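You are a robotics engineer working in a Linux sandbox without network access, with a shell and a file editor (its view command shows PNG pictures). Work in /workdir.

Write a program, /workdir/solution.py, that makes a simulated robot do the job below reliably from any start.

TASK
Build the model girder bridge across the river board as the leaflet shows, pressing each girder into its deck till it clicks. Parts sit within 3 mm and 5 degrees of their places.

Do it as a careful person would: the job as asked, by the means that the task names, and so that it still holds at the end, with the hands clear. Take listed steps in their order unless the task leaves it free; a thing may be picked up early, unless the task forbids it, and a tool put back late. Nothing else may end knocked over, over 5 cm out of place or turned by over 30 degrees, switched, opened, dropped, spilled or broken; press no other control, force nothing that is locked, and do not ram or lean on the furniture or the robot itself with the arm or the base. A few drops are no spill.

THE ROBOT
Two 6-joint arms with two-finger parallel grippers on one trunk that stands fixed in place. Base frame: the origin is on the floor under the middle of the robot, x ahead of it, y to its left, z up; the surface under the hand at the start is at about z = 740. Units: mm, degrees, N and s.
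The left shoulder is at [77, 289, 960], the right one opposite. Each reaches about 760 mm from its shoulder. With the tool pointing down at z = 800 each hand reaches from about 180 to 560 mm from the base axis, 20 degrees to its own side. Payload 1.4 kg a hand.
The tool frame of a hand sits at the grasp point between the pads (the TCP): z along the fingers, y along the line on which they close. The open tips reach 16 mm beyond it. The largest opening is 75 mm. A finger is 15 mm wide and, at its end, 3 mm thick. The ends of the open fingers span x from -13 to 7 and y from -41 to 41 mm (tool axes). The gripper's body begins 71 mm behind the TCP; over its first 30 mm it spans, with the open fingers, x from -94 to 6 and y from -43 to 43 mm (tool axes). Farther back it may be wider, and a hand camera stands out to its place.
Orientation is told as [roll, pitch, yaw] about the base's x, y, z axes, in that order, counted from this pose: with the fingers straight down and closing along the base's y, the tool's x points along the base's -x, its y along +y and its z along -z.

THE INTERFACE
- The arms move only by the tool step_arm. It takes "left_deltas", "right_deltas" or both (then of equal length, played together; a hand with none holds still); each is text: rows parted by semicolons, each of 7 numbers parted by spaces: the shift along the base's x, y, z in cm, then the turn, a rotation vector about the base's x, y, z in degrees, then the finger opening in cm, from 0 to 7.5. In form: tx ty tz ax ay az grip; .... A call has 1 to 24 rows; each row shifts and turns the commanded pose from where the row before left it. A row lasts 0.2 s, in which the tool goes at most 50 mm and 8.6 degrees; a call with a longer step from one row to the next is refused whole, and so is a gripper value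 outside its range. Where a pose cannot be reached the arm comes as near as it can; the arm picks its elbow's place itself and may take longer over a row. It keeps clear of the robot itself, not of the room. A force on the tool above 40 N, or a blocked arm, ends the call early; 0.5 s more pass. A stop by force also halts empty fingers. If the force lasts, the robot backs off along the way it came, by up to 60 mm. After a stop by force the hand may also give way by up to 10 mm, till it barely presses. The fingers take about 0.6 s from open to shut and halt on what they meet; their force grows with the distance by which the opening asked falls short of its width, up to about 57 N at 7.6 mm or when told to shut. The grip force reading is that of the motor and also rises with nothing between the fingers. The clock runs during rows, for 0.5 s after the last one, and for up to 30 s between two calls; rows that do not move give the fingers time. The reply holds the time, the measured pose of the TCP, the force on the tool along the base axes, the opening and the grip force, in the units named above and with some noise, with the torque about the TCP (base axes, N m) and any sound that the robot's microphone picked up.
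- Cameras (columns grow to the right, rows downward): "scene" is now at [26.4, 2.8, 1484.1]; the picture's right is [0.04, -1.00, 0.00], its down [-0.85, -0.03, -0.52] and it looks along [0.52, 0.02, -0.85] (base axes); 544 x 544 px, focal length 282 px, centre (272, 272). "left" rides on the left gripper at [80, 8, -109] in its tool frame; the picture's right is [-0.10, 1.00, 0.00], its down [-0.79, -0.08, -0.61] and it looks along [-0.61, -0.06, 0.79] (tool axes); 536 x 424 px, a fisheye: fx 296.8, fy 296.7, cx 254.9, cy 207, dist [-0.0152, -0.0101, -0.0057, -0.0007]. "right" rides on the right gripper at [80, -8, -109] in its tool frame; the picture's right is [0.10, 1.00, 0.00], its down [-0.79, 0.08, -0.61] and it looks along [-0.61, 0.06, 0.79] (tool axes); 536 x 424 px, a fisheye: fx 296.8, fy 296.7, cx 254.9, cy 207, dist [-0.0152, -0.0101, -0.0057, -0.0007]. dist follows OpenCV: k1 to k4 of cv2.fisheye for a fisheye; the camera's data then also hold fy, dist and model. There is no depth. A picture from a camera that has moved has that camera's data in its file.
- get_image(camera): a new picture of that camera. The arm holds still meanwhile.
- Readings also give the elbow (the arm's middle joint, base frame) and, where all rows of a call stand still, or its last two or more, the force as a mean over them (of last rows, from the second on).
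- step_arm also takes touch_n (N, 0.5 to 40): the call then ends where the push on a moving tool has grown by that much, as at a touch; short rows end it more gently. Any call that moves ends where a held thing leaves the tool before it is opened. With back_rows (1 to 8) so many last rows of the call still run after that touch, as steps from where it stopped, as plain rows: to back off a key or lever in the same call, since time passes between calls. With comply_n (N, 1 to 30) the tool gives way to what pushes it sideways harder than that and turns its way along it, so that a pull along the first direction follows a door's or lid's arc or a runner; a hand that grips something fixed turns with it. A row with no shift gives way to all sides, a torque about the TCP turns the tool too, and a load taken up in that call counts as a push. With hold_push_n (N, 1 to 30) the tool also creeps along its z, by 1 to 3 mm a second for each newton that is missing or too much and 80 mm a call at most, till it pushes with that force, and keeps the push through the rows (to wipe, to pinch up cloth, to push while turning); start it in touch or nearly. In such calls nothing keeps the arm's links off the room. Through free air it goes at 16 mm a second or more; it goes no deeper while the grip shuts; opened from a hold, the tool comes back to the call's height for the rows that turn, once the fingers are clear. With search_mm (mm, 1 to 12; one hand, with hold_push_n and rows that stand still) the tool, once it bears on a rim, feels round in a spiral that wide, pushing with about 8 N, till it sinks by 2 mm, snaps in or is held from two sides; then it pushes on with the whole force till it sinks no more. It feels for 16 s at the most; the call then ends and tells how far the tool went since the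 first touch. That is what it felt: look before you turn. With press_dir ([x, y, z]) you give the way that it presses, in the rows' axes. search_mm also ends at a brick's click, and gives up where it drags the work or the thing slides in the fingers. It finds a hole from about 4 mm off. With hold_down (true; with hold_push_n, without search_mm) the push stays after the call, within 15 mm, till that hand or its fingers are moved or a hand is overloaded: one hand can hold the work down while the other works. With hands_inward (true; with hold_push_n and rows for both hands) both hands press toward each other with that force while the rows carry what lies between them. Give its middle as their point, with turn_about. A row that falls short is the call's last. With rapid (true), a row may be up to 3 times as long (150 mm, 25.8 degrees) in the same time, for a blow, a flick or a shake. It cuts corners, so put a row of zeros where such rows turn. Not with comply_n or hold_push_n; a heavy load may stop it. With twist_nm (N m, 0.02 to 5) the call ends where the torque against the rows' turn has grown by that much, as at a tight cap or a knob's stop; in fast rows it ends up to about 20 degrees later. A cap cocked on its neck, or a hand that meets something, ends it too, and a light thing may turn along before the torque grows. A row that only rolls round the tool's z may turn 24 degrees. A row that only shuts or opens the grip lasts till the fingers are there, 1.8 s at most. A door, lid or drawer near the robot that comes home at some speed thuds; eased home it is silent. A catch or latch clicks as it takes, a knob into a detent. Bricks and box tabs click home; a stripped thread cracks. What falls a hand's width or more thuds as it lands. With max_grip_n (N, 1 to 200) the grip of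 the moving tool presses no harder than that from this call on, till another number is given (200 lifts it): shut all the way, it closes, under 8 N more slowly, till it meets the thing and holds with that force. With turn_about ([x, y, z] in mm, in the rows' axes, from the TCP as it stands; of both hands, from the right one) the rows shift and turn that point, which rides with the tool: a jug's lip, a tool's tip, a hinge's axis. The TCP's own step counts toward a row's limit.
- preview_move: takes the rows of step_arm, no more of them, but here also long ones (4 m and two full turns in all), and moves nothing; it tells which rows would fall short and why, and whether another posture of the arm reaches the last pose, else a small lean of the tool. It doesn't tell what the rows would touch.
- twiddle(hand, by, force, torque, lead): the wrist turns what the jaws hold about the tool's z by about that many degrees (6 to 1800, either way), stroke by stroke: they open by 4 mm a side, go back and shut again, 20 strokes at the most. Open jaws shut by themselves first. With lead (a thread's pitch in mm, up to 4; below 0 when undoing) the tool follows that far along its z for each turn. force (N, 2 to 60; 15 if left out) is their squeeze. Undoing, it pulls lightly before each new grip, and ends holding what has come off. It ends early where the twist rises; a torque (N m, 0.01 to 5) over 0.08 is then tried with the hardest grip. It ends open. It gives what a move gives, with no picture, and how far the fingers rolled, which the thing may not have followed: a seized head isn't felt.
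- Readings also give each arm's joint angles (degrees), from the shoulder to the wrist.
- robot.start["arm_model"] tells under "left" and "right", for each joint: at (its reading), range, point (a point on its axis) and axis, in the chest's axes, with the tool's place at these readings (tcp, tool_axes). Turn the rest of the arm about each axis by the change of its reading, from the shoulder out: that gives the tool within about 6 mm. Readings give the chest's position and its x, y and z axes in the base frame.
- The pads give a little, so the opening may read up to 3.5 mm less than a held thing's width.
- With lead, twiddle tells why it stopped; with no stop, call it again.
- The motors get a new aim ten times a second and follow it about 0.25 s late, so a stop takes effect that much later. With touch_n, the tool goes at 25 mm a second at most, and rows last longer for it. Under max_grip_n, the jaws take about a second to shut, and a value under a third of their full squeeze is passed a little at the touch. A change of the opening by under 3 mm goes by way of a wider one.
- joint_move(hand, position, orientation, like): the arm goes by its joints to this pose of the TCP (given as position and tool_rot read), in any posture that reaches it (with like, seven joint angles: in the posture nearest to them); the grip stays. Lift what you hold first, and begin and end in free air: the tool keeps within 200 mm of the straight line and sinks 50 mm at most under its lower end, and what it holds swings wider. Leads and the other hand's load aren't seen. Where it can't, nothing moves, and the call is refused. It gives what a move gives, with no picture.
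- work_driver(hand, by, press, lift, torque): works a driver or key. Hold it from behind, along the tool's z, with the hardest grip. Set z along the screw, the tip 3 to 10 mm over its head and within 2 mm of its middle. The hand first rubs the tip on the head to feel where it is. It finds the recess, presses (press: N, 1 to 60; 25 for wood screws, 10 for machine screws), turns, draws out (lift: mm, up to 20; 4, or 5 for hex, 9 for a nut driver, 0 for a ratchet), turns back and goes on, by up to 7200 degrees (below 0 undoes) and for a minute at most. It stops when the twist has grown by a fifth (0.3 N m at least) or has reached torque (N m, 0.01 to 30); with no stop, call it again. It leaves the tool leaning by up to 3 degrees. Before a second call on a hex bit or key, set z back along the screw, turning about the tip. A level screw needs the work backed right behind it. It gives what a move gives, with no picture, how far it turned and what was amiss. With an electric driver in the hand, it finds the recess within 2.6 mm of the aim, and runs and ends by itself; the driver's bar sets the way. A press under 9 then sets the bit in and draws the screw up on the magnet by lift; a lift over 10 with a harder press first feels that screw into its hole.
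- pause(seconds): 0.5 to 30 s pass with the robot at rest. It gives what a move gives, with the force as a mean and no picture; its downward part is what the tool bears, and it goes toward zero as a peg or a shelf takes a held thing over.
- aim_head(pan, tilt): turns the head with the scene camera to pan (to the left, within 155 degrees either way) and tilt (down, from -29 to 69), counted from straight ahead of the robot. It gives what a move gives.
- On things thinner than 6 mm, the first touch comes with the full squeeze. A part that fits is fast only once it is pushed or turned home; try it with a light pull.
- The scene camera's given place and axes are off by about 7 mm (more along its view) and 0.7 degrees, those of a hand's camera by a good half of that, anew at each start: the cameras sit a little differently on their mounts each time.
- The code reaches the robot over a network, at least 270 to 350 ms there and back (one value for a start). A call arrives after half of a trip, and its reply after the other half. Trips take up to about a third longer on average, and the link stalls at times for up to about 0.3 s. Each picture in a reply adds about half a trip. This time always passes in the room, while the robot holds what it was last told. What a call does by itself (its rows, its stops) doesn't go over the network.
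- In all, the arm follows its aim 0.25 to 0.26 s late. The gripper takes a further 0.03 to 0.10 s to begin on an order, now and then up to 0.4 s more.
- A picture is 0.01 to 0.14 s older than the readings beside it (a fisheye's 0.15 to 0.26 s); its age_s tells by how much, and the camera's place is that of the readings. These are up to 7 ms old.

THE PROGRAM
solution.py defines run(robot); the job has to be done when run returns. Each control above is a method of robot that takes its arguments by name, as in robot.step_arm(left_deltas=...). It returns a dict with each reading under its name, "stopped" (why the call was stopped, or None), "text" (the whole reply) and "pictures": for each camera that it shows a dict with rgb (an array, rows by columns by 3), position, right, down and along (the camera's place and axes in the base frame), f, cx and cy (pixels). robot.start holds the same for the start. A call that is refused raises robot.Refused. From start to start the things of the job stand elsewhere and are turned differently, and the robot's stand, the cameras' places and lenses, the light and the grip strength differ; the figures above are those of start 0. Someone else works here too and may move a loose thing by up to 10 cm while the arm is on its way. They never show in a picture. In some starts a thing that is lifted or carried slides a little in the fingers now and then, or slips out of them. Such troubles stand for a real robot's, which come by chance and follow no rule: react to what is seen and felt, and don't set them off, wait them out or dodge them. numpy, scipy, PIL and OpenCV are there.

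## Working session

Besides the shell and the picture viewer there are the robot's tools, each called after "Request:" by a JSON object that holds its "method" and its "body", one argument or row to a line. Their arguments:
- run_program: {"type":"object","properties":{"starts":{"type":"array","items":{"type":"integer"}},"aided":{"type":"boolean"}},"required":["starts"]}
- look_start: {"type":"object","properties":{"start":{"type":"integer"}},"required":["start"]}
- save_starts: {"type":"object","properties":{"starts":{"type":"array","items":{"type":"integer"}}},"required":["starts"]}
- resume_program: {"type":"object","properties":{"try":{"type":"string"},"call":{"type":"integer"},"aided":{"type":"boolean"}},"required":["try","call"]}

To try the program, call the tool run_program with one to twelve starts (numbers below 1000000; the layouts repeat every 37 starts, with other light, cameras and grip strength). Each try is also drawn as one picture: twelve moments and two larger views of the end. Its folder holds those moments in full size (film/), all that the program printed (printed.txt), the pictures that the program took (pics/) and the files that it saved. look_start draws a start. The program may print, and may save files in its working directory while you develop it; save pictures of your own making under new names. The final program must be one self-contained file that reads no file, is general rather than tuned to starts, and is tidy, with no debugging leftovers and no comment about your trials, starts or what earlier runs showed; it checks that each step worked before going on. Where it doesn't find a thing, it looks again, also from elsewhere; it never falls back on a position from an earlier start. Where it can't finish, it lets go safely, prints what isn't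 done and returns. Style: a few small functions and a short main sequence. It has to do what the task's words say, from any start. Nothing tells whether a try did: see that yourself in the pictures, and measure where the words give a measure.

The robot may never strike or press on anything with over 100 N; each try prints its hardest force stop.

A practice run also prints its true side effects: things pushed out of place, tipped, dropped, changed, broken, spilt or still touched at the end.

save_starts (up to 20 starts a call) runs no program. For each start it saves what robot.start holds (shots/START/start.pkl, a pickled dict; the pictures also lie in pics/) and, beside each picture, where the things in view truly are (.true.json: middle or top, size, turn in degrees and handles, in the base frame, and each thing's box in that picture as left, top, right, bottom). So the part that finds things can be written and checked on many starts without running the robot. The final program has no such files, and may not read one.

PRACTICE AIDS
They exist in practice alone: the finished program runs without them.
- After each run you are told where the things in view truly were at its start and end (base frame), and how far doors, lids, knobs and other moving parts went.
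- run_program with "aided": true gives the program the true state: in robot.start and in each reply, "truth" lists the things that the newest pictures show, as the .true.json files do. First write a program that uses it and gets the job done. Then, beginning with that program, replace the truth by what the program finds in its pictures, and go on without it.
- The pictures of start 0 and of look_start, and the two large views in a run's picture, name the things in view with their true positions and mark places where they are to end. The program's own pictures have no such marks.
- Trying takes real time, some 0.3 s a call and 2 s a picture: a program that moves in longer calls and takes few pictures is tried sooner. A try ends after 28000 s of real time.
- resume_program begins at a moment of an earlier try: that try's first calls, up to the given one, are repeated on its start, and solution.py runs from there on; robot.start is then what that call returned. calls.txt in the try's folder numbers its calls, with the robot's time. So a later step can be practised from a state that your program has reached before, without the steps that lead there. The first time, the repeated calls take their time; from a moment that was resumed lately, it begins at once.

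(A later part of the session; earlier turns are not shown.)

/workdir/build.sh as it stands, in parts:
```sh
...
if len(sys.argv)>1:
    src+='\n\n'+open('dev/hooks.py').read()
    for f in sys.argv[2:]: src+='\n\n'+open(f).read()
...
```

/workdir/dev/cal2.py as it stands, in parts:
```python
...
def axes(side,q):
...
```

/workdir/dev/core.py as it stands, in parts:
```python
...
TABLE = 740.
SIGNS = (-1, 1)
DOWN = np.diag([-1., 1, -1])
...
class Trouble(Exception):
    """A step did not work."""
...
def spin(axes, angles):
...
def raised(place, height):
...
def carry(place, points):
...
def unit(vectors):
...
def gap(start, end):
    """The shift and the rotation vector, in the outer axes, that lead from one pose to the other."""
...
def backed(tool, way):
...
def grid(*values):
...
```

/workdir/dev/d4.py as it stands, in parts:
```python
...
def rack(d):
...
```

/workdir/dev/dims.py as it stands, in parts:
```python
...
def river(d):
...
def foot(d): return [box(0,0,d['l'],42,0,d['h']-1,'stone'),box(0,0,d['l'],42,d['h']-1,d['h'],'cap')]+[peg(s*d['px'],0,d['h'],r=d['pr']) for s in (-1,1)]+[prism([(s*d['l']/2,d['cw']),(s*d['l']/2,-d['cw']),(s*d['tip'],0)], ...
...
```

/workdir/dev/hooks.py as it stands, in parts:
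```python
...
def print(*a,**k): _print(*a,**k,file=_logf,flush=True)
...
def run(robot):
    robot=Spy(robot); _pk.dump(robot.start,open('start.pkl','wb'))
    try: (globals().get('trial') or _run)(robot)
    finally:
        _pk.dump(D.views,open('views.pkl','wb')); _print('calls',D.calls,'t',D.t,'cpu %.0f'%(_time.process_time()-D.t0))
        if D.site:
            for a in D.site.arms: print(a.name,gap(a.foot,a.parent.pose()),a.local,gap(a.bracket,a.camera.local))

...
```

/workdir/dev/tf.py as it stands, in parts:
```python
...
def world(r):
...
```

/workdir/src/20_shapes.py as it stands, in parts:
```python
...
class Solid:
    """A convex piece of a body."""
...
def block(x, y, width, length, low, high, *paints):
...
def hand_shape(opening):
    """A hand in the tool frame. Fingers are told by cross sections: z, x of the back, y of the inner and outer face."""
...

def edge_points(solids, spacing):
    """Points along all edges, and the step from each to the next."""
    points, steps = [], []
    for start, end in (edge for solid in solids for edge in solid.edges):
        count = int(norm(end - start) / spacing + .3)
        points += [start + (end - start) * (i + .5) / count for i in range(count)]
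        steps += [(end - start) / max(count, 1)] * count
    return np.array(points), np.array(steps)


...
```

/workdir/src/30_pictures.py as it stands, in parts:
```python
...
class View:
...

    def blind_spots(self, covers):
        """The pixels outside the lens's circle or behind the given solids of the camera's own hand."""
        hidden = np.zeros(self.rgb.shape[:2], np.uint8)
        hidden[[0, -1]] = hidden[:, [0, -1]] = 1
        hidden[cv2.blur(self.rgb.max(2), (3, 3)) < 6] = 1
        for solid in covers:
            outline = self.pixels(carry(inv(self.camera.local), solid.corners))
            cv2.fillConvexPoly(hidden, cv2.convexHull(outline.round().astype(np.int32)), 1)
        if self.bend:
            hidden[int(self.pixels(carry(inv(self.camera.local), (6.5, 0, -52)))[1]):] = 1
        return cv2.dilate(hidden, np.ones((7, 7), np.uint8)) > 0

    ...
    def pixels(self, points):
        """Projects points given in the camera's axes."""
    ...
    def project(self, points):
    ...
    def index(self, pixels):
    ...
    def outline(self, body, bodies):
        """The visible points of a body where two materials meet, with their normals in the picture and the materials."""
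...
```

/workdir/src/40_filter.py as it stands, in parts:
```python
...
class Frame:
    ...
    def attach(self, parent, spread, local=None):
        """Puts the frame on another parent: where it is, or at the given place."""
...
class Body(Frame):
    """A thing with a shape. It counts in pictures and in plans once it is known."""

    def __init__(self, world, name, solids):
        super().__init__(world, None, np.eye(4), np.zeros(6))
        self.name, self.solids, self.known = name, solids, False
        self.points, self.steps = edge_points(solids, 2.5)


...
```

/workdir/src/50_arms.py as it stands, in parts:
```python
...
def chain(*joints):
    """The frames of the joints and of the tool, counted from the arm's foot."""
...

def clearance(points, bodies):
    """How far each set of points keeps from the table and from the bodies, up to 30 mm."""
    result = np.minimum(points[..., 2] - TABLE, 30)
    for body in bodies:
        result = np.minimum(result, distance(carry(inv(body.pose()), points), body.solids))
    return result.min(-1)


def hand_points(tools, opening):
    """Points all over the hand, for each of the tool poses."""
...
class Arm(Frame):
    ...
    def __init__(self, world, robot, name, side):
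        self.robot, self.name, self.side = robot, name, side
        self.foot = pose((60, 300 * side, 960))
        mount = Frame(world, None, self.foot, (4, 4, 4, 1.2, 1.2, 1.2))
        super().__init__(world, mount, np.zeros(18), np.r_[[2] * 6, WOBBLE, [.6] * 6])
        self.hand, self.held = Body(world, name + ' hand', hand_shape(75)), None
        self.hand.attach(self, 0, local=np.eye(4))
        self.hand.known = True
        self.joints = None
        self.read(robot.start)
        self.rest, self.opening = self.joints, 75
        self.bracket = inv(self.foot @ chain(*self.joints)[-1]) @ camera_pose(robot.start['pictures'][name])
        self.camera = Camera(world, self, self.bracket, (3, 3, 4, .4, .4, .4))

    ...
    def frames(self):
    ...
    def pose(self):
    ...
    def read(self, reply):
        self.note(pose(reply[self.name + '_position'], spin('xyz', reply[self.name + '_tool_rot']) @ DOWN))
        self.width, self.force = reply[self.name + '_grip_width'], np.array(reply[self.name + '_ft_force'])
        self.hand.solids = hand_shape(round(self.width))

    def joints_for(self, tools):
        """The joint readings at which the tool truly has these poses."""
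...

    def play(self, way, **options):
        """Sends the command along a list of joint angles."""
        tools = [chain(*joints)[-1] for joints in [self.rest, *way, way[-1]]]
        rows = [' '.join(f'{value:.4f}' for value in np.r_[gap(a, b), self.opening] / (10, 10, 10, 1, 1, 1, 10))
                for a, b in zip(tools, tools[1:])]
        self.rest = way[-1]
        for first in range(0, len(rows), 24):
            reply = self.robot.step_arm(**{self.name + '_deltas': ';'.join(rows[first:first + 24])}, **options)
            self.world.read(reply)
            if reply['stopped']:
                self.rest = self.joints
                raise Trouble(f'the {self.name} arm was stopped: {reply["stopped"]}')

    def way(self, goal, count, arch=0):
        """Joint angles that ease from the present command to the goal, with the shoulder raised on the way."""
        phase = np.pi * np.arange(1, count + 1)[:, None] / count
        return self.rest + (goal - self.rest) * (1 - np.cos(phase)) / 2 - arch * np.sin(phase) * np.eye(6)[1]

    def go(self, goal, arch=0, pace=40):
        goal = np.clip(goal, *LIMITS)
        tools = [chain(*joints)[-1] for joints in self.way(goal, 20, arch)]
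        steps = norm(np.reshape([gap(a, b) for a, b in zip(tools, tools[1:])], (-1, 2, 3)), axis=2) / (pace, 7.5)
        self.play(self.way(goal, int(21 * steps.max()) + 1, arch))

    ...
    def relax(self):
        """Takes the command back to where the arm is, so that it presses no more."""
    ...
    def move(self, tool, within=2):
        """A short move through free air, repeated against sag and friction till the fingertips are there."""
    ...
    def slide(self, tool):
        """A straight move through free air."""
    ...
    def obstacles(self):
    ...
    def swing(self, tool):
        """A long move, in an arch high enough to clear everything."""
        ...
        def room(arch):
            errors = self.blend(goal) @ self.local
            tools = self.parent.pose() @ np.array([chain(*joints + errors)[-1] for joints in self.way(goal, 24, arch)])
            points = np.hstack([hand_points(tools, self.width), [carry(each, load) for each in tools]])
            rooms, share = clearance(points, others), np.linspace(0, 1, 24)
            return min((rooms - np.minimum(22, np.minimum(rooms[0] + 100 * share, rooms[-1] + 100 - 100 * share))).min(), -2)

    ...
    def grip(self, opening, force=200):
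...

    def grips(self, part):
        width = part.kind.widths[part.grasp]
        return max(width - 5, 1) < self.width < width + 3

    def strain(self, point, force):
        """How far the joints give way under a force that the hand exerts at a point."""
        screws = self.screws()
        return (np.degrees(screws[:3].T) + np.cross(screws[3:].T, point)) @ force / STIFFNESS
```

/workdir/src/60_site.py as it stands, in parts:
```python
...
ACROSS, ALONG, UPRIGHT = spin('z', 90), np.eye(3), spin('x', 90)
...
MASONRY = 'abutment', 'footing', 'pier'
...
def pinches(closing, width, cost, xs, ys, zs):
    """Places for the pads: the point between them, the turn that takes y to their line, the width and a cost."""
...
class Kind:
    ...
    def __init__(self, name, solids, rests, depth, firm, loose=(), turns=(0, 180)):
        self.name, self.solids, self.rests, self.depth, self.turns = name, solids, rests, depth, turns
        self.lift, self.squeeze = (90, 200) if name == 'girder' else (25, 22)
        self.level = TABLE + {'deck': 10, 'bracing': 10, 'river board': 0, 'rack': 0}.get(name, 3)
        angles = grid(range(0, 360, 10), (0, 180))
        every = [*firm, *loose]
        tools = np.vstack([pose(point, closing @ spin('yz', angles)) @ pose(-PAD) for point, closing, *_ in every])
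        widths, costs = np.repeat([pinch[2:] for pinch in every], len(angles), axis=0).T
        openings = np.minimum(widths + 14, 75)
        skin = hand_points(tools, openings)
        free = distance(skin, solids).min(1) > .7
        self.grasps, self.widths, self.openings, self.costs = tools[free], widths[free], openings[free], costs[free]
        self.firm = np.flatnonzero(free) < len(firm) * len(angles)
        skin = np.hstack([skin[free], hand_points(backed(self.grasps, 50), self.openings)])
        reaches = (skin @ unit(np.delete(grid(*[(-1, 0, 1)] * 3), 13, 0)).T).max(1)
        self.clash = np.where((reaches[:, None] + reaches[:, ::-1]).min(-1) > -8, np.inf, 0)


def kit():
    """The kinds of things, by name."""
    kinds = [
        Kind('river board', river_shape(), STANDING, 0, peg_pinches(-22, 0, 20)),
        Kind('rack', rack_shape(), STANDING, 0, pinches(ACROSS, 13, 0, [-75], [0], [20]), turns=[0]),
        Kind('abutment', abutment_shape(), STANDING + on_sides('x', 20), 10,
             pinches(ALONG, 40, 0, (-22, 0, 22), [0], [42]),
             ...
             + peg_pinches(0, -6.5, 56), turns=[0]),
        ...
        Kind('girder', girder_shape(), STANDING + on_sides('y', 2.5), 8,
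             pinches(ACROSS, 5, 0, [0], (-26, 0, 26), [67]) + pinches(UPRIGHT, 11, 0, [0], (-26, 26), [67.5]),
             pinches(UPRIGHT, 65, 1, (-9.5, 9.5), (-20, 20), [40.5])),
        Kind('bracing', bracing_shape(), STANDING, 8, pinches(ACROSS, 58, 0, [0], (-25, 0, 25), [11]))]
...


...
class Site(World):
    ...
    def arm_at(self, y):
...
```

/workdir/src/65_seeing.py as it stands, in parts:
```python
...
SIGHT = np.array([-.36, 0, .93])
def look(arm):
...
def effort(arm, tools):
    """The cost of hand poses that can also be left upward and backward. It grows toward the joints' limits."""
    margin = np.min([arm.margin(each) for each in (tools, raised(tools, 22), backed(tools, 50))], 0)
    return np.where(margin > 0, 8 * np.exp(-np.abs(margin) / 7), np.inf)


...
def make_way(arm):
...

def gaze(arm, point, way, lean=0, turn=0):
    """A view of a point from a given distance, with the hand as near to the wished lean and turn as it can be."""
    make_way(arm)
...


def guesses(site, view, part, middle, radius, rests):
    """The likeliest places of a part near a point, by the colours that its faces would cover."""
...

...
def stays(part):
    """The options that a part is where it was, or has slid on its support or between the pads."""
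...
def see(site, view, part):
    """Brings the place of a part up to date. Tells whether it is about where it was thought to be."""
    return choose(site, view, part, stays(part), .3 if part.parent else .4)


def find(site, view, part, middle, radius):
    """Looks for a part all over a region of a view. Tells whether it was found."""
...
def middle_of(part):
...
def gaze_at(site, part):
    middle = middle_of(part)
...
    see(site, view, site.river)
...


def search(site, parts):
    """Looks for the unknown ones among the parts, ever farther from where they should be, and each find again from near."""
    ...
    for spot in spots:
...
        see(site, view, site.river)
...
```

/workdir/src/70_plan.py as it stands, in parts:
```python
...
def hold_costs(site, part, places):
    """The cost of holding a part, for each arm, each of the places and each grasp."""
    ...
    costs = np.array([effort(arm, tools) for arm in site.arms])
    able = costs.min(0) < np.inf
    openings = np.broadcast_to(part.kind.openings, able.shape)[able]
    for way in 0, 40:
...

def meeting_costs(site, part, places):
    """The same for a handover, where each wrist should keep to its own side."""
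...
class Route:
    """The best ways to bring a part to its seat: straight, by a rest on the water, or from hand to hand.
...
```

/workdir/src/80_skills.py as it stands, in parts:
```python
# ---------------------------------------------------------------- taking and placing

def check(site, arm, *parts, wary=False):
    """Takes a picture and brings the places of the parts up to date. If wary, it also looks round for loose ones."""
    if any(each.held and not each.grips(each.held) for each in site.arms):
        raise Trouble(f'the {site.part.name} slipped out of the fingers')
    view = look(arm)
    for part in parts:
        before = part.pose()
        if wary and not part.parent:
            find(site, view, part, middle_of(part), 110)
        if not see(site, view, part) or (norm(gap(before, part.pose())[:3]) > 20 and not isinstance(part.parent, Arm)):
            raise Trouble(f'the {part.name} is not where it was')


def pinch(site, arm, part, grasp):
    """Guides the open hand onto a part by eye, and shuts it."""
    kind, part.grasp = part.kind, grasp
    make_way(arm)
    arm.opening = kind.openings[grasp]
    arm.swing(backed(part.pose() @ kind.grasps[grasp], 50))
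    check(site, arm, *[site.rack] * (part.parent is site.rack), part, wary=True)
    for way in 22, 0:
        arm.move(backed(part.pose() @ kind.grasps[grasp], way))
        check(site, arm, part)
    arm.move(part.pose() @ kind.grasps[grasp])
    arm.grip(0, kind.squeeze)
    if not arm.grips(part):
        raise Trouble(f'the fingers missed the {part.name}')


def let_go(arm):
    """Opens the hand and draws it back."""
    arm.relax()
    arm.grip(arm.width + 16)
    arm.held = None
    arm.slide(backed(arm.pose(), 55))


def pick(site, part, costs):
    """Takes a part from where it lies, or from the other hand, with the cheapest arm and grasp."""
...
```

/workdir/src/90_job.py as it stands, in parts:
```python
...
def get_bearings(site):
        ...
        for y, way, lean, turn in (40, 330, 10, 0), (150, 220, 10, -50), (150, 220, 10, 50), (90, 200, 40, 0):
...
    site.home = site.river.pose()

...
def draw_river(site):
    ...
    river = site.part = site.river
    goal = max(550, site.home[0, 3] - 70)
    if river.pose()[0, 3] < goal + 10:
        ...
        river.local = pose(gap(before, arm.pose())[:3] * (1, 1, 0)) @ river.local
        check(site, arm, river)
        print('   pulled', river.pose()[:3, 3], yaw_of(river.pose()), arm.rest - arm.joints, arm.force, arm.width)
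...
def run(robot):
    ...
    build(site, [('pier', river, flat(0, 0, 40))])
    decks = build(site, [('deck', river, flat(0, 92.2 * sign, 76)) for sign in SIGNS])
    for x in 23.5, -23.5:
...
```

```bash
cd /workdir
python - <<'E'
def sub(f,a,b):
    s=open(f).read(); assert s.count(a)>=1,(f,a); open(f,'w').write(s.replace(a,b))
f='src/20_shapes.py'
sub(f,'''def edge_points(''','''def link_shapes():
    """The forearm and the wrist, roughly, in the frames of their joints."""
    cube = grid(SIGNS, SIGNS, SIGNS) * 40
    return [Solid(np.vstack([cube, cube + (245, 0, 60)]), 'other')], [block(35, 0, 140, 70, -40, 80, 'black')]


def edge_points(''')
f='src/30_pictures.py'
sub(f,'''        for body in bodies:
            for corners in (carry(body.pose(), solid.corners) for solid in body.solids if body.parent is not self.camera.parent):
                cv2.fillConvexPoly(blank, cv2.convexHull(self.project(corners).round().astype(np.int32)), 1)
''','''        for body in [body for body in bodies if body.parent is not self.camera.parent]:
            for solid in body.solids:
                self.cover(blank, carry(inv(self.place) @ body.pose(), solid.corners))
''')
sub(f,'''            outline = self.pixels(carry(inv(self.camera.local), solid.corners))
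            cv2.fillConvexPoly(hidden, cv2.convexHull(outline.round().astype(np.int32)), 1)
''','''            self.cover(hidden, carry(inv(self.camera.local), solid.corners))
''')
sub(f,'''    def blind_spots(self''','''    def cover(self, mask, corners):
        """Marks the pixels of a convex shape whose corners are given in the camera's axes."""
        if corners[:, 2].min() > 0:
            cv2.fillConvexPoly(mask, cv2.convexHull(self.pixels(corners).round().astype(np.int32)), 1)

    def blind_spots(self''')
f='src/40_filter.py'
sub(f,'''    def __init__(self, world, name, solids):
        super().__init__(world, None, np.eye(4), np.zeros(6))
        self.name, self.solids, self.known = name, solids, False
''','''    def __init__(self, world, name, solids, parent=None):
        super().__init__(world, parent, np.eye(4), np.zeros(6))
        self.name, self.solids, self.known = name, solids, parent is not None
''')
f='src/50_arms.py'
sub(f,'''        self.hand, self.held = Body(world, name + ' hand', hand_shape(75)), None
        self.hand.attach(self, 0, local=np.eye(4))
        self.hand.known = True
        self.joints = None
''','''        self.hand = Body(world, 'hand', hand_shape(75), self)
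        self.links = [Body(world, 'link', solids, self) for solids in link_shapes()]
        self.joints = self.held = self.other = None
''')
sub(f,'''        self.hand.solids = hand_shape(round(self.width))
''','''        self.hand.solids, frames = hand_shape(round(self.width)), chain(*self.joints)
        for link, frame in zip(self.links, frames[2:]):
            link.local = inv(frames[-1]) @ frame
''')
s=open(f).read(); a=s.index('    def play('); b=s.index('    def way(')
s=s[:a]+'''    def play(self, way, **options):
        """Sends the command along a list of joint angles."""
        tools = [chain(*self.rest)[-1]]
        for start, end in zip([self.rest, *way], [*way, way[-1]]):
            count = int(stride(tools[-1], chain(*end)[-1], 45)) + 1
            tools += [chain(*joints)[-1] for joints in np.linspace(start, end, count + 1)[1:]]
        rows = [' '.join(f'{value:.4f}' for value in np.r_[gap(a, b), self.opening] / (10, 10, 10, 1, 1, 1, 10))
                for a, b in zip(tools, tools[1:])]
        self.rest = way[-1]
        for first in range(0, len(rows), 24):
            reply = self.robot.step_arm(**{self.name + '_deltas': ';'.join(rows[first:first + 24])}, **options)
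            self.world.read(reply)
            if reply['stopped']:
                self.rest = self.joints
                raise Trouble(f'the {self.name} arm was {reply["stopped"]}')

'''+s[b:]
s=s.replace('''        steps = norm(np.reshape([gap(a, b) for a, b in zip(tools, tools[1:])], (-1, 2, 3)), axis=2) / (pace, 7.5)
        self.play(self.way(goal, int(21 * steps.max()) + 1, arch))''','''        self.play(self.way(goal, int(21 * max(stride(a, b, pace) for a, b in zip(tools, tools[1:]))) + 1, arch))''')
s=s.replace('''def clearance(points''','''def stride(start, end, pace):
    """How many rows it takes from one pose to the other, at so many mm a row."""
    return (norm(gap(start, end).reshape(2, 3), axis=1) / (pace, 7.6)).max()


def clearance(points''')
s=s.replace("hand_points(tools, self.width), [carry","hand_points(tools, max(self.width, self.opening)), [carry")
s=s.replace('''    def grips(self, part):
        width = part.kind.widths[part.grasp]
        return''','''    def grips(self, part, grasp):
        width = part.kind.widths[grasp]
        return''')
s=s.replace('''    def strain(self''','''    def holds(self):
        return bool(self.held) and self.grips(self.held, self.held.grasp)

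    def strain(self''')
open(f,'w').write(s)
f='src/60_site.py'
sub(f,"self.lift, self.squeeze = (90, 200) if name == 'girder' else (25, 22)","self.squeeze = 200 if name == 'girder' else 22")
sub(f,'''pinches(ACROSS, 5, 0, [0], (-26, 0, 26), [67]) + pinches(UPRIGHT, 11, 0, [0], (-26, 26), [67.5]),
             pinches(UPRIGHT, 65, 1, (-9.5, 9.5), (-20, 20), [40.5])),''','''pinches(ACROSS, 5, 0, [0], (-47, -24, 0, 24, 47), [67]) + pinches(UPRIGHT, 11, 8, [0], (-26, 26), [67.5]),
             pinches(ACROSS, 4.4, 2, [0], (-62, 62), [47]) + pinches(UPRIGHT, 65, 1, (-9.5, 9.5), (-20, 20), [40.5])),''')
f='src/70_plan.py'
sub(f,'''    able = costs.min(0) < np.inf
''','''    costs += np.maximum(45 - tools[..., 2, :3] @ site.arms[0].bracket[:3, 3], 0) / 8
    able = costs.min(0) < np.inf
''')
f='src/65_seeing.py'
sub(f,"raised(tools, 22)","raised(tools, 30)")
s=open(f).read(); a=s.index('def gaze('); b=s.index('def guesses(')
s=s[:a]+'''def obscurity(arm, tools, part):
    """From 0 to 2 for each hand pose: how edge-on its camera sees a part, plus how much of it the other arm hides."""
    points = carry(part.pose(), part.points[::len(part.points) // 24])
    sights = (tools @ arm.bracket)[:, None, :3, 3] - points
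    lines = points[:, None] + sights[:, :, None] * np.linspace(.1, .8, 12)[:, None]
    hidden = clearance(lines, [arm.other.hand, *arm.other.links]) < 0
    return 1 - np.abs(unit(sights) @ part.pose()[:3, 0]).mean(1) + hidden.mean(1)


def gaze(arm, point, way, lean=0, turn=0, held=None):
    """Turns a hand's camera on a point from some way off, with about the wished lean and turn."""
    make_way(arm)
    heading = np.degrees(np.arctan2(*(point - arm.foot[:3, 3])[1::-1]))
    leans, turns, ways = grid(range(-30, 60, 10), range(-90, 91, 15), way * np.array([1, 1.2, 1.5])).T
    tools = pose(point, spin('yz', np.c_[-leans, heading + turns]) @ DOWN) @ pose(-arm.bracket[:3, 3] - np.outer(ways, SIGHT))
    cost = effort(arm, tools) + np.abs(leans - lean) / 10 + np.abs(turns - turn) / 20 + 10 * ways / way
    cost += 30 - clearance(hand_points(tools, 75), arm.obstacles()) + np.maximum(860 - tools[:, 2, 3], 0)
    if held:
        cost += 15 * obscurity(arm, tools, held)
    if cost.min() == np.inf:
        raise Trouble('a place is out of sight')
    arm.opening = 75
    arm.swing(tools[cost.argmin()])
    return arm


'''+s[b:]
s=s.replace("view = gaze(site.arm_at(middle[1]), middle, 150 + np.ptp(part.points[:, 1]) / 2, 15)","view = look(gaze(site.arm_at(middle[1]), middle, 150 + np.ptp(part.points[:, 1]) / 2, 15))")
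s=s.replace("view = gaze(site.arm_at(spot[1]), np.r_[spot, TABLE + 10], 320)","view = look(gaze(site.arm_at(spot[1]), np.r_[spot, TABLE + 10], 320))")
s=s.replace("stays(part), .3 if part.parent else .4)","stays(part), .3 if part.parent or part in (site.river, site.rack) else .4)")
open(f,'w').write(s)
sub('src/90_job.py',"see(site, gaze(arm, carry(site.river.pose(), (0, y * arm.side, 20)), way, lean, turn), site.river)","gaze(arm, carry(site.river.pose(), (0, y * arm.side, 20)), way, lean, turn)\n            see(site, look(arm), site.river)")
sub('src/90_job.py',"check(site, arm, river)","check(site, [arm], river)")
sub('src/90_job.py',"site.home[0, 3] - 70","site.home[0, 3] - 85")
sub('src/90_job.py',"92.2 * sign","92 * sign")
open('src/80_skills.py','w').write('''# ---------------------------------------------------------------- taking and placing

def check(site, eyes, *parts, wary=False):
    """Brings the places of the parts up to date by the given hands' cameras. If wary, it also looks round for loose ones."""
    if any(arm.held and not arm.holds() for arm in site.arms):
        raise Trouble(f'the {site.part.name} slipped out of the fingers')
    views = [look(arm) for arm in eyes]
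    for part in parts:
        before = part.pose()
        seen = [wary and not part.parent and find(site, view, part, middle_of(part), 110) or see(site, view, part)
                for view in views]
        moved = norm(gap(before, part.pose())[:3]) > 20 and not isinstance(part.parent, Arm)
        if moved or not (any(seen) or part.seated):
            raise Trouble(f'the {part.name} is not where it was')


def watch(part):
    """Brings the free hand to where its camera sees the held part from the side."""
    return gaze(part.parent.other, middle_of(part), 250, 30, held=part)


def pinch(site, arm, part, grasp):
    """Guides the open hand onto a part by eye, and shuts it."""
    def tool(way):
        return backed(part.pose() @ part.kind.grasps[grasp], way)

    make_way(arm)
    arm.opening = part.kind.openings[grasp]
    arm.swing(tool(50))
    check(site, [arm], *[site.rack] * (part.parent is site.rack), part, wary=True)
    for way in 22, 0:
        arm.move(tool(way))
        check(site, [arm], part)
    arm.move(tool(0))
    arm.grip(0, part.kind.squeeze)
    if not arm.grips(part, grasp):
        raise Trouble(f'the fingers missed the {part.name}')


def let_go(arm):
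    """Opens the hand and draws it back."""
    arm.relax()
    arm.held = None
    arm.grip(arm.width + 16)
    arm.slide(backed(arm.pose(), 55))


def pick(site, part, costs):
    """Takes a part from where it lies, or from the other hand, with the cheapest arm and grasp."""
    if costs.min() == np.inf:
        raise Trouble(f'the {part.name} cannot be reached')
    side, grasp = np.unravel_index(costs.argmin(), costs.shape)
    arm = site.arms[side]
    print('  take', part.name, side, grasp, costs.min().round(1), *part.kind.grasps[grasp][:3, 1:].T)
    pinch(site, arm, part, grasp)
    part.attach(arm, 1.5)
    arm.held, part.grasp = part, grasp
    if arm.other.held:
        let_go(arm.other)
    else:
        arm.slide(raised(arm.pose(), 28))
    if part.name != 'girder':
        check(site, [arm], part)


class Landing:
    """The setting down of a held part onto a place on a base."""

    def __init__(self, site, part, base, place, depth):
        self.site, self.part, self.base, self.place, self.depth = site, part, base, place, depth
        self.arm, self.eyes, self.clicks = part.parent, [part.parent], site.clicks
        self.aim = np.zeros(2)

    def tool(self, height, aside=(0, 0), tilt=(0, 0)):
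        return self.base.pose() @ self.place @ pose((*self.aim + aside, height), spin('xy', tilt)) @ inv(self.part.local)

    def pushing(self, tool, force):
        """The command under which the part, at this tool pose, presses down with a force."""
        return self.arm.joints_for(tool) + self.arm.strain((tool @ self.part.local)[:3, 3], (0, 0, -force))

    def miss(self, eyes):
        """Looks how far the part is off its place."""
        check(self.site, eyes, *dict.fromkeys([self.site.river, self.base, self.part]))
        return gap(np.eye(4), inv(self.base.pose() @ self.place) @ self.part.pose())

    def clicked(self):
        return self.site.clicks > self.clicks

    def approach(self):
        make_way(self.arm)
        self.arm.swing(self.tool(self.depth + 22))
        if self.part.name not in MASONRY:
            self.eyes.insert(0, watch(self.part))
        check(self.site, self.eyes[:1], self.site.river, self.part, wary=True)

    def hover(self, height, *slant):
        self.arm.slide(self.tool(height + 8, *slant))
        self.miss(self.eyes)
        for above in 4.5, 2, 0:
            self.arm.move(self.tool(height + above, *slant), 99)
        print('   hover', self.aim, gap(np.eye(4), inv(self.base.pose() @ self.place) @ self.part.pose()))

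    def lower(self):
        self.hover(self.depth + 1.5)
        self.arm.go(self.arm.joints_for(self.tool(-4)), pace=3)

    def feed(self, side):
        """Lowers a girder lightly: straight, or tilted to a side and drawn along till its tabs catch in their slots."""
        ahead = abs(side) * np.sign(self.part.local[2, 1])
        drag, tilt = 2 * np.array([side, ahead]), np.array([-2.5 * ahead, 5 * side])
        low = self.depth + 2.4 * abs(side)
        self.hover(low + 1.5, -drag, tilt)
        tools = (self.tool(low, -drag, tilt), self.tool(low - 1, 1.5 * drag, tilt),
                 self.tool(self.depth - 2, 1.5 * drag, tilt * (0, 1)), self.tool(self.depth - 3))
        keys = [self.arm.rest] + [self.pushing(tool, 1.7) for tool in tools]
        self.arm.play(np.vstack([np.linspace(a, b, 4 + 2 * abs(side))[1:] for a, b in zip(keys, keys[1:])]))

    def press(self):
        """Presses a girder down, harder and harder, till it clicks."""
        self.aim = np.zeros(2)
        for force in 3, 7, 14:
            if not self.clicked():
                self.arm.go(self.pushing(self.tool(0), force), pace=5)
                print('   press', force, gap(self.tool(0), self.arm.pose()), self.arm.force)

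    def settle(self, attempt):
        """One try at getting the part all the way down. A miss shifts the aim of the next."""
        girder, side = self.part.name == 'girder', (0, 1, 0, -1)[attempt % 4]
        self.feed(side) if girder else self.lower()
        miss = np.zeros(6) if self.clicked() else self.miss(self.eyes[:1])
        print('   down', side * girder, miss, self.arm.force)
        if girder and miss[2] < self.depth - .5:
            self.press()
            return self.clicked() or self.miss(self.eyes[:1])[2] < 1.2
        if not (girder and side):
            self.aim = np.clip(.6 * (self.aim - miss[:2]), -1.5, 1.5)
        return miss[2] < 2.5

    def release(self):
        """Lets go, and makes sure that the part has stayed and sits right."""
        arm, part, hold = self.arm, self.part, self.part.local
        part.attach(self.site.river, 1)
        let_go(arm)
        try:
            miss = self.miss(self.eyes[:1])
        except Trouble:
            arm.grip(0, part.kind.squeeze)
            if arm.grips(part, part.grasp):
                arm.held = part
                part.attach(arm, 3, hold)
            raise
        print('   left', miss)
        if norm(miss[:3]) > 3 or norm(miss[3:]) > 3:
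            raise Trouble(f'the {part.name} does not sit right')


def set_down(site, part, base, place, depth):
    landing = Landing(site, part, base, place, depth)
    landing.approach()
    for attempt in range(10):
        if landing.settle(attempt):
            return landing.release()
        landing.arm.relax()
        if landing.clicked():
            return landing.release()
    raise Trouble(f'the {part.name} does not go onto its place')


def hand_over(site, part, route, place):
    giver = part.parent
    make_way(giver)
    giver.swing(place @ inv(part.local))
    check(site, [watch(part)], part)
    costs = meeting_costs(site, part, part.pose()[None])[:, 0] + route.onward + part.kind.clash[part.grasp]
    costs[site.arms.index(giver)] = np.inf
    pick(site, part, costs)


def install(site, name, base, seat):
    """Brings the handiest part of a kind to a seat on a base."""
    def pick_costs(part):
        return hold_costs(site, part, part.pose()[None])[:, 0] + route.onward

    parts = [part for part in site.parts[name] if not part.seated]
    search(site, parts)
    route = Route(site, parts[0], base, seat)
    site.part = part = min(parts, key=lambda part: -1 if isinstance(part.parent, Arm) else pick_costs(part).min())
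    while not part.seated:
        if not isinstance(part.parent, Arm):
            pick(site, part, pick_costs(part))
        what, place = route.stops[route.options[site.arms.index(part.parent), :, part.grasp].argmin()]
        print('  route', what)
        if what == 'meeting':
            hand_over(site, part, route, place)
        elif what == 'rest':
            set_down(site, part, site.river, place, 0)
            part.attach(None, 1)
        else:
            set_down(site, part, base, place, part.kind.depth)
            part.attach(site.river, .3, inv(site.river.pose()) @ base.pose() @ place)
            part.seated = True
    return part


def recover(site):
    """Brings the hands clear after a mishap, and looks for the part in work unless a hand still holds it."""
    part = site.part
    for arm in site.arms:
        if not arm.holds() and arm.opening < 75:
            let_go(arm)
    for arm in site.arms:
        if arm.holds():
            arm.relax()
            return arm.slide(raised(arm.pose(), 25))
    if part.parent is site.rack:
        site.rack.known = False
        search(site, [site.rack])
        if see(site, gaze_at(site, part), part):
            return
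    part.attach(None, 2)
    part.known = find(site, gaze_at(site, part), part, middle_of(part), 120)


def build(site, jobs):
    """Does the jobs of one step of the leaflet, trying again after mishaps. Gives the parts in the jobs' order."""
    placed, waiting = {}, list(range(len(jobs)))
    for _ in range(len(jobs) + 10):
        try:
            placed[waiting[0]] = install(site, *jobs[waiting[0]])
            waiting.pop(0)
        except Trouble as trouble:
            print(f'Trying again: {trouble}.')
            recover(site)
            if not any(arm.held for arm in site.arms):
                waiting.append(waiting.pop(0))
        if not waiting:
            return [placed[number] for number in range(len(jobs))]
    raise Trouble(f'the {jobs[waiting[0]][0]} could not be put in place')
''')
f='dev/hooks.py'
sub(f,'''    try: (globals().get('trial') or _run)(robot)
''','''    try: (globals().get('trial') or _run)(robot)
    except Exception as e:
        import traceback; print(traceback.format_exc()); _print('ENDED',repr(e)[:150])
''')
E
./build.sh dev; cat dev/dim2.py; cd dev; timeout 500 python tr.py 1 22 9 5
```

```text
from off import *
from scipy.spatial import cKDTree
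import sys
def mas(L,W,H,l,w,c): return [block(0,0,l,w,0,H-c,'stone'),block(0,0,L,W,H-c,H,'grey')]
def girder(L,a,b,TL,c,d,tab,ty,f1,h1,f2,h2,f3,sw,st,t,py,ph,z0):
    def strut(foot, head): return Solid([(x, y, z) for y, z in bar((foot, 10.8), (head, 67.4), sw) for x in (-st/2, st/2)], 'red')
    return ([block(0,0,t,L,a,b,'red'),block(0,0,t,TL,c,d,'red')]+[block(0,ty*i,t,tab,z0,a,'red') for i in SIGNS]+[block(0,py*i,2.7,2.7,d,ph,'red') for i in SIGNS]
      +[strut(f*i,h*i) for f,h in ((f1,h1),(f2,h2),(f3,.3)) for i in SIGNS])
SH={'abutment':(lambda L,W,H,l,w,c,wl,y0,y1,wh,py,ph: mas(L,W,H,l,w,c)+[block(0,(y0+y1)/2,wl,y1-y0,H,wh,'stone'),peg(0,py,H,ph)],[76,40,56,74,38,2,74,6,19,66,-5,9]),
 'pier':(lambda L,W,H,l,w,c,py,ph: mas(L,W,H,l,w,c)+[peg(0,py*i,H,ph) for i in SIGNS],[68,34,36,66,32,2,8.7,9]),
 'footing':(lambda L,W,H,l,w,c,px,ph,cx,cy,tip,ch: mas(L,W,H,l,w,c)+[peg(px*i,0,H,ph) for i in SIGNS]+[prism([(cx*i,cy),(cx*i,-cy),(tip*i,0)],0,ch,'stone') for i in SIGNS],[76,42,20,74,40,2,22,9,37,19.5,58,17]),
 'bracing':(lambda W,L,H,bw,ey,ew,mw,z0,z1,xa,xb,xw,x0,x1: [block((W-bw)/2*i,0,bw,L,0,H,'red') for i in SIGNS]+[block(0,y,W-2*bw,w,z0,z1,'red') for y,w in ((-ey,ew),(0,mw),(ey,ew))]+[prism(bar((-18.3*i,xa*j),(18.3*i,xb*j),xw),x0,x1,'red') for i in SIGNS for j in SIGNS],[58,100,8,10.7,47.1,5.8,5.8,1,7,1.8,45.5,3,4,5.5]),
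 'deck':(lambda W,L,H,tw,tl,th,sx,sy,sw,sl,rx,rw,r0,r1,rl: [block(0,0,W,L,0,H,'grey'),block(0,0,tw,tl,H,th,'track')]+[block(sx*i,sy*j,sw,sl,H-.01,H+.01,'hole') for i in SIGNS for j in SIGNS]+[block(rx*i,0,rw,rl,r0,r1,'brass') for i in SIGNS],[58,183,10,30,181,12,23.6,55,5.6,14.6,8.85,1.3,12.5,15,182]),
 'girder':(girder,[170,8,14,107.4,62,73,14,55,78.3,52.5,26,51.7,26.3,4.4,4,5,42,80,0])}
NAMES={'abutment':'stone abutment','footing':'pointed pier footing','pier':'stone pier','deck':'bridge deck','girder':'lattice girder','bracing':'top bracing'}
def fit(name,recs,bias=True,iters=4,zfree=False):
    make,p0=SH[name]; p=np.array(p0,float); n=len(p); obs=[]; inst={}
    for r in recs:
        if not r['arm']: continue
        last={}
        for nm,q,bs in r['fits']:
            for bn,T in bs:
                if bn==name and q>.4: last[tuple((T[:2,3]/20).round())]=T
        for T in last.values():
            tr=[t for t in r['truth'] if t['name']==NAMES[name] and norm(np.array(t['centre'][:2])-T[:2,3])<9 and not t['tilt']]
            if not tr or abs(tr[0]['foot_top_z'][0]-T[2,3])>6: continue
            t=tr[0]; key=(r['run'],*t['centre']); yaw=t['yaw']+90+180*round((yaw_of(T)-t['yaw']-90)/180)
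            if name=='abutment' and t['foot_top_z'][1]-t['foot_top_z'][0]<60: continue
            inst.setdefault(key,[len(inst),flat(*T[:2,3],t['foot_top_z'][0],yaw)])
            w,v,B=rebuild(r); b=min([b for b in B if b.name==name] or [None],key=lambda b:b and norm(b.local[:3,3]-T[:3,3]))
            if b is None or norm(b.local[:3,3]-T[:3,3])>10: b=Body(w,name,make(*p)); b.known=True
            v.place0=v.place; obs.append([w,v,b,key,np.zeros(6)]); v.evidence=None
    N=n+1+4*len(inst)+6*len(obs); bb=0
    for it in range(iters):
        sol=make(*p); P,S=edge_points(sol,2.5); dP=[]
        for k in range(n):
            q=p.copy(); q[k]+=1e-4; Q=edge_points(make(*q),2.5)[0]
            if len(Q)!=len(P): q[k]-=2e-4; Q=edge_points(make(*q),2.5)[0]; Q=2*P-Q if len(Q)==len(P) else P
            d=(Q-P)/1e-4; d[norm(d,axis=1)>5]=0; dP.append(d)
        dP=np.array(dP); tree=cKDTree(P); H=np.zeros((N,N)); g=np.zeros(N); Q=[]; E=[]
        H[:n,:n]=np.eye(n)/1.5**2; g[:n]=(np.array(p0)-p)/1.5**2; H[n,n]=1 if bias else 1e9
        for k,(w,v,b,key,c) in enumerate(obs):
            i,T=inst[key]; b.solids,b.points,b.steps,b.local=sol,P,S,T; v.place=twist(np.r_[v.place0[:3,3]+c[:3],0,0,0])@twist(np.r_[0,0,0,c[3:]])@pose(turn=v.place0[:3,:3])
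            pts,nrm,paint=v.outline(b,w.bodies())
            if len(pts)<5: continue
            off,st=v.edges(pts,nrm,paint,5); px=v.project(pts); idx=tree.query(carry(inv(T),pts))[1]
            slope=np.stack([((v.project(pts+s)-px)*nrm).sum(1)*10 for s in .1*np.eye(3)],1)
            lum=[sample(v.rgb,(px+s*2*nrm)[None])[0].mean(1) for s in (-1,1)]; con=(lum[0]-lum[1])/(lum[0]+lum[1])
            win=(2,1.2,.8,.6,.6,.6)[it]; pull=st*np.exp(-.5*((off-bb*con[:,None])/win)**2); tot=pull.sum(1)+1e-9; sup=tot/(tot+.15); y=(pull*off).sum(1)/tot-bb*con
            A=np.hstack([np.einsum('kpi,pi->pk',dP[:,idx]@T[:3,:3].T,slope),con[:,None],slope,np.radians(np.cross(pts-T[:3,3],slope))[:,2:],-slope,-np.radians(np.cross(pts-v.place[:3,3],slope))])
            ii=np.r_[0:n+1,n+1+4*i+np.arange(4),n+1+4*len(inst)+6*k+np.arange(6)]; W=sup/1.
            H[np.ix_(ii,ii)]+=A.T*W@A; g[ii]+=A.T@(W*y); pr=1/np.array([1,1,1,.2,.2,.2])**2; H[ii[-6:],ii[-6:]]+=pr; g[ii[-6:]]-=pr*c; Q.append(sup.mean()); E.append(np.sqrt((W*y*y).sum()/W.sum()))
        for i in range(len(inst)): j=n+1+4*i+np.arange(4); H[j,j]+=[.01,.01,1 if zfree else 1e3,.1]
        H+=np.eye(N)*1e-6; x=np.linalg.solve(H,g); p+=x[:n]; bb+=x[n]
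        for key,(i,T) in inst.items(): d=x[n+1+4*i:][:4]; inst[key][1]=flat(*(T[:3,3]+d[:3]),yaw_of(T)+d[3])
        for k,o in enumerate(obs): o[4]=o[4]+x[n+1+4*len(inst)+6*k:][:6]
    sd=np.sqrt(np.diag(inv(H)))
    print(name,len(inst),len(obs),'q %.2f rms %.2f bias %.2f+-%.2f'%(np.mean(Q),np.mean(E),bb,sd[n])); print('  ',' '.join('%s=%.1f(%.1f)'%t for t in zip(make.__code__.co_varnames,p,sd)))
if __name__=='__main__':
    R=load(sys.argv[1])
    for name in sys.argv[2:]: fit(name,R,iters=6)
1  abu 0Ls abu 15Lr foo 4Ls pie 2Ls dec 1Ls dec 9Ls gir 21Rm gir 33Rm gir infRm gir 26Rs bra 3Ls bra 59Rm
22  abu 0Ls abu 5Ls foo 2Ls pie 0Ls dec 1Ls dec 1Rs gir 19Ls gir 4Rs gir 24Rm gir 5Rs bra 3Ls bra 7Rs
9  abu 0Ls abu 17Lr foo 8Ls pie 0Rs dec 6Ls dec 3Rs gir 41Rm gir 9Rs gir 54Rm gir 30Rs bra 8Rs bra 14Rs
5  abu 0Ls abu 11Lr foo 5Ls pie 2Ls dec 2Ls dec 3Rs gir 41Rm gir 3Rs gir 24Rm gir 55Rm bra 9Ls bra 3Rs
```

```bash
cd /workdir; wc -l src/*.py dev/*.py; cat build.sh
```

```text
    84 src/10_geometry.py
   213 src/20_shapes.py
   132 src/30_pictures.py
   139 src/40_filter.py
   206 src/50_arms.py
   103 src/60_site.py
   157 src/65_seeing.py
    44 src/70_plan.py
   238 src/80_skills.py
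    76 src/90_job.py
    18 dev/cal.py
    29 dev/cal2.py
    16 dev/cal3.py
    30 dev/cal4.py
    36 dev/col.py
  1404 dev/core.py
    28 dev/d2.py
    37 dev/d3.py
    13 dev/d4.py
    61 dev/dim2.py
    70 dev/dims.py
     8 dev/edge.py
    33 dev/exlib.py
    13 dev/f1.py
    13 dev/f2.py
    28 dev/f3.py
     6 dev/f4.py
     6 dev/f5.py
    13 dev/f6.py
    48 dev/fing.py
   112 dev/hooks.py
    57 dev/kin.py
    35 dev/kin0.py
     6 dev/lay.py
     7 dev/m.py
    15 dev/mont.py
    31 dev/off.py
    15 dev/reach.py
    16 dev/t1.py
    13 dev/t2.py
     5 dev/t3.py
     9 dev/t4.py
    30 dev/t5.py
     7 dev/tb.py
    46 dev/tf.py
    20 dev/th.py
    37 dev/tp.py
    18 dev/tr.py
    46 dev/vis0.py
   152 dev/vis1.py
  3979 total
#!/bin/bash
# ./build.sh         -> final solution.py ; ./build.sh dev [extra.py] -> with hooks
cd /workdir
python - "$@" <<'PY'
import sys,glob
src='\n\n'.join(open(f).read().rstrip('\n')+'\n' for f in sorted(glob.glob('src/*.py')))
open('dev/core.py','w').write(src)
if len(sys.argv)>1:
    src+='\n\n'+open('dev/hooks.py').read()
    for f in sys.argv[2:]: src+='\n\n'+open(f).read()
open('solution.py','w').write(src)
PY
```

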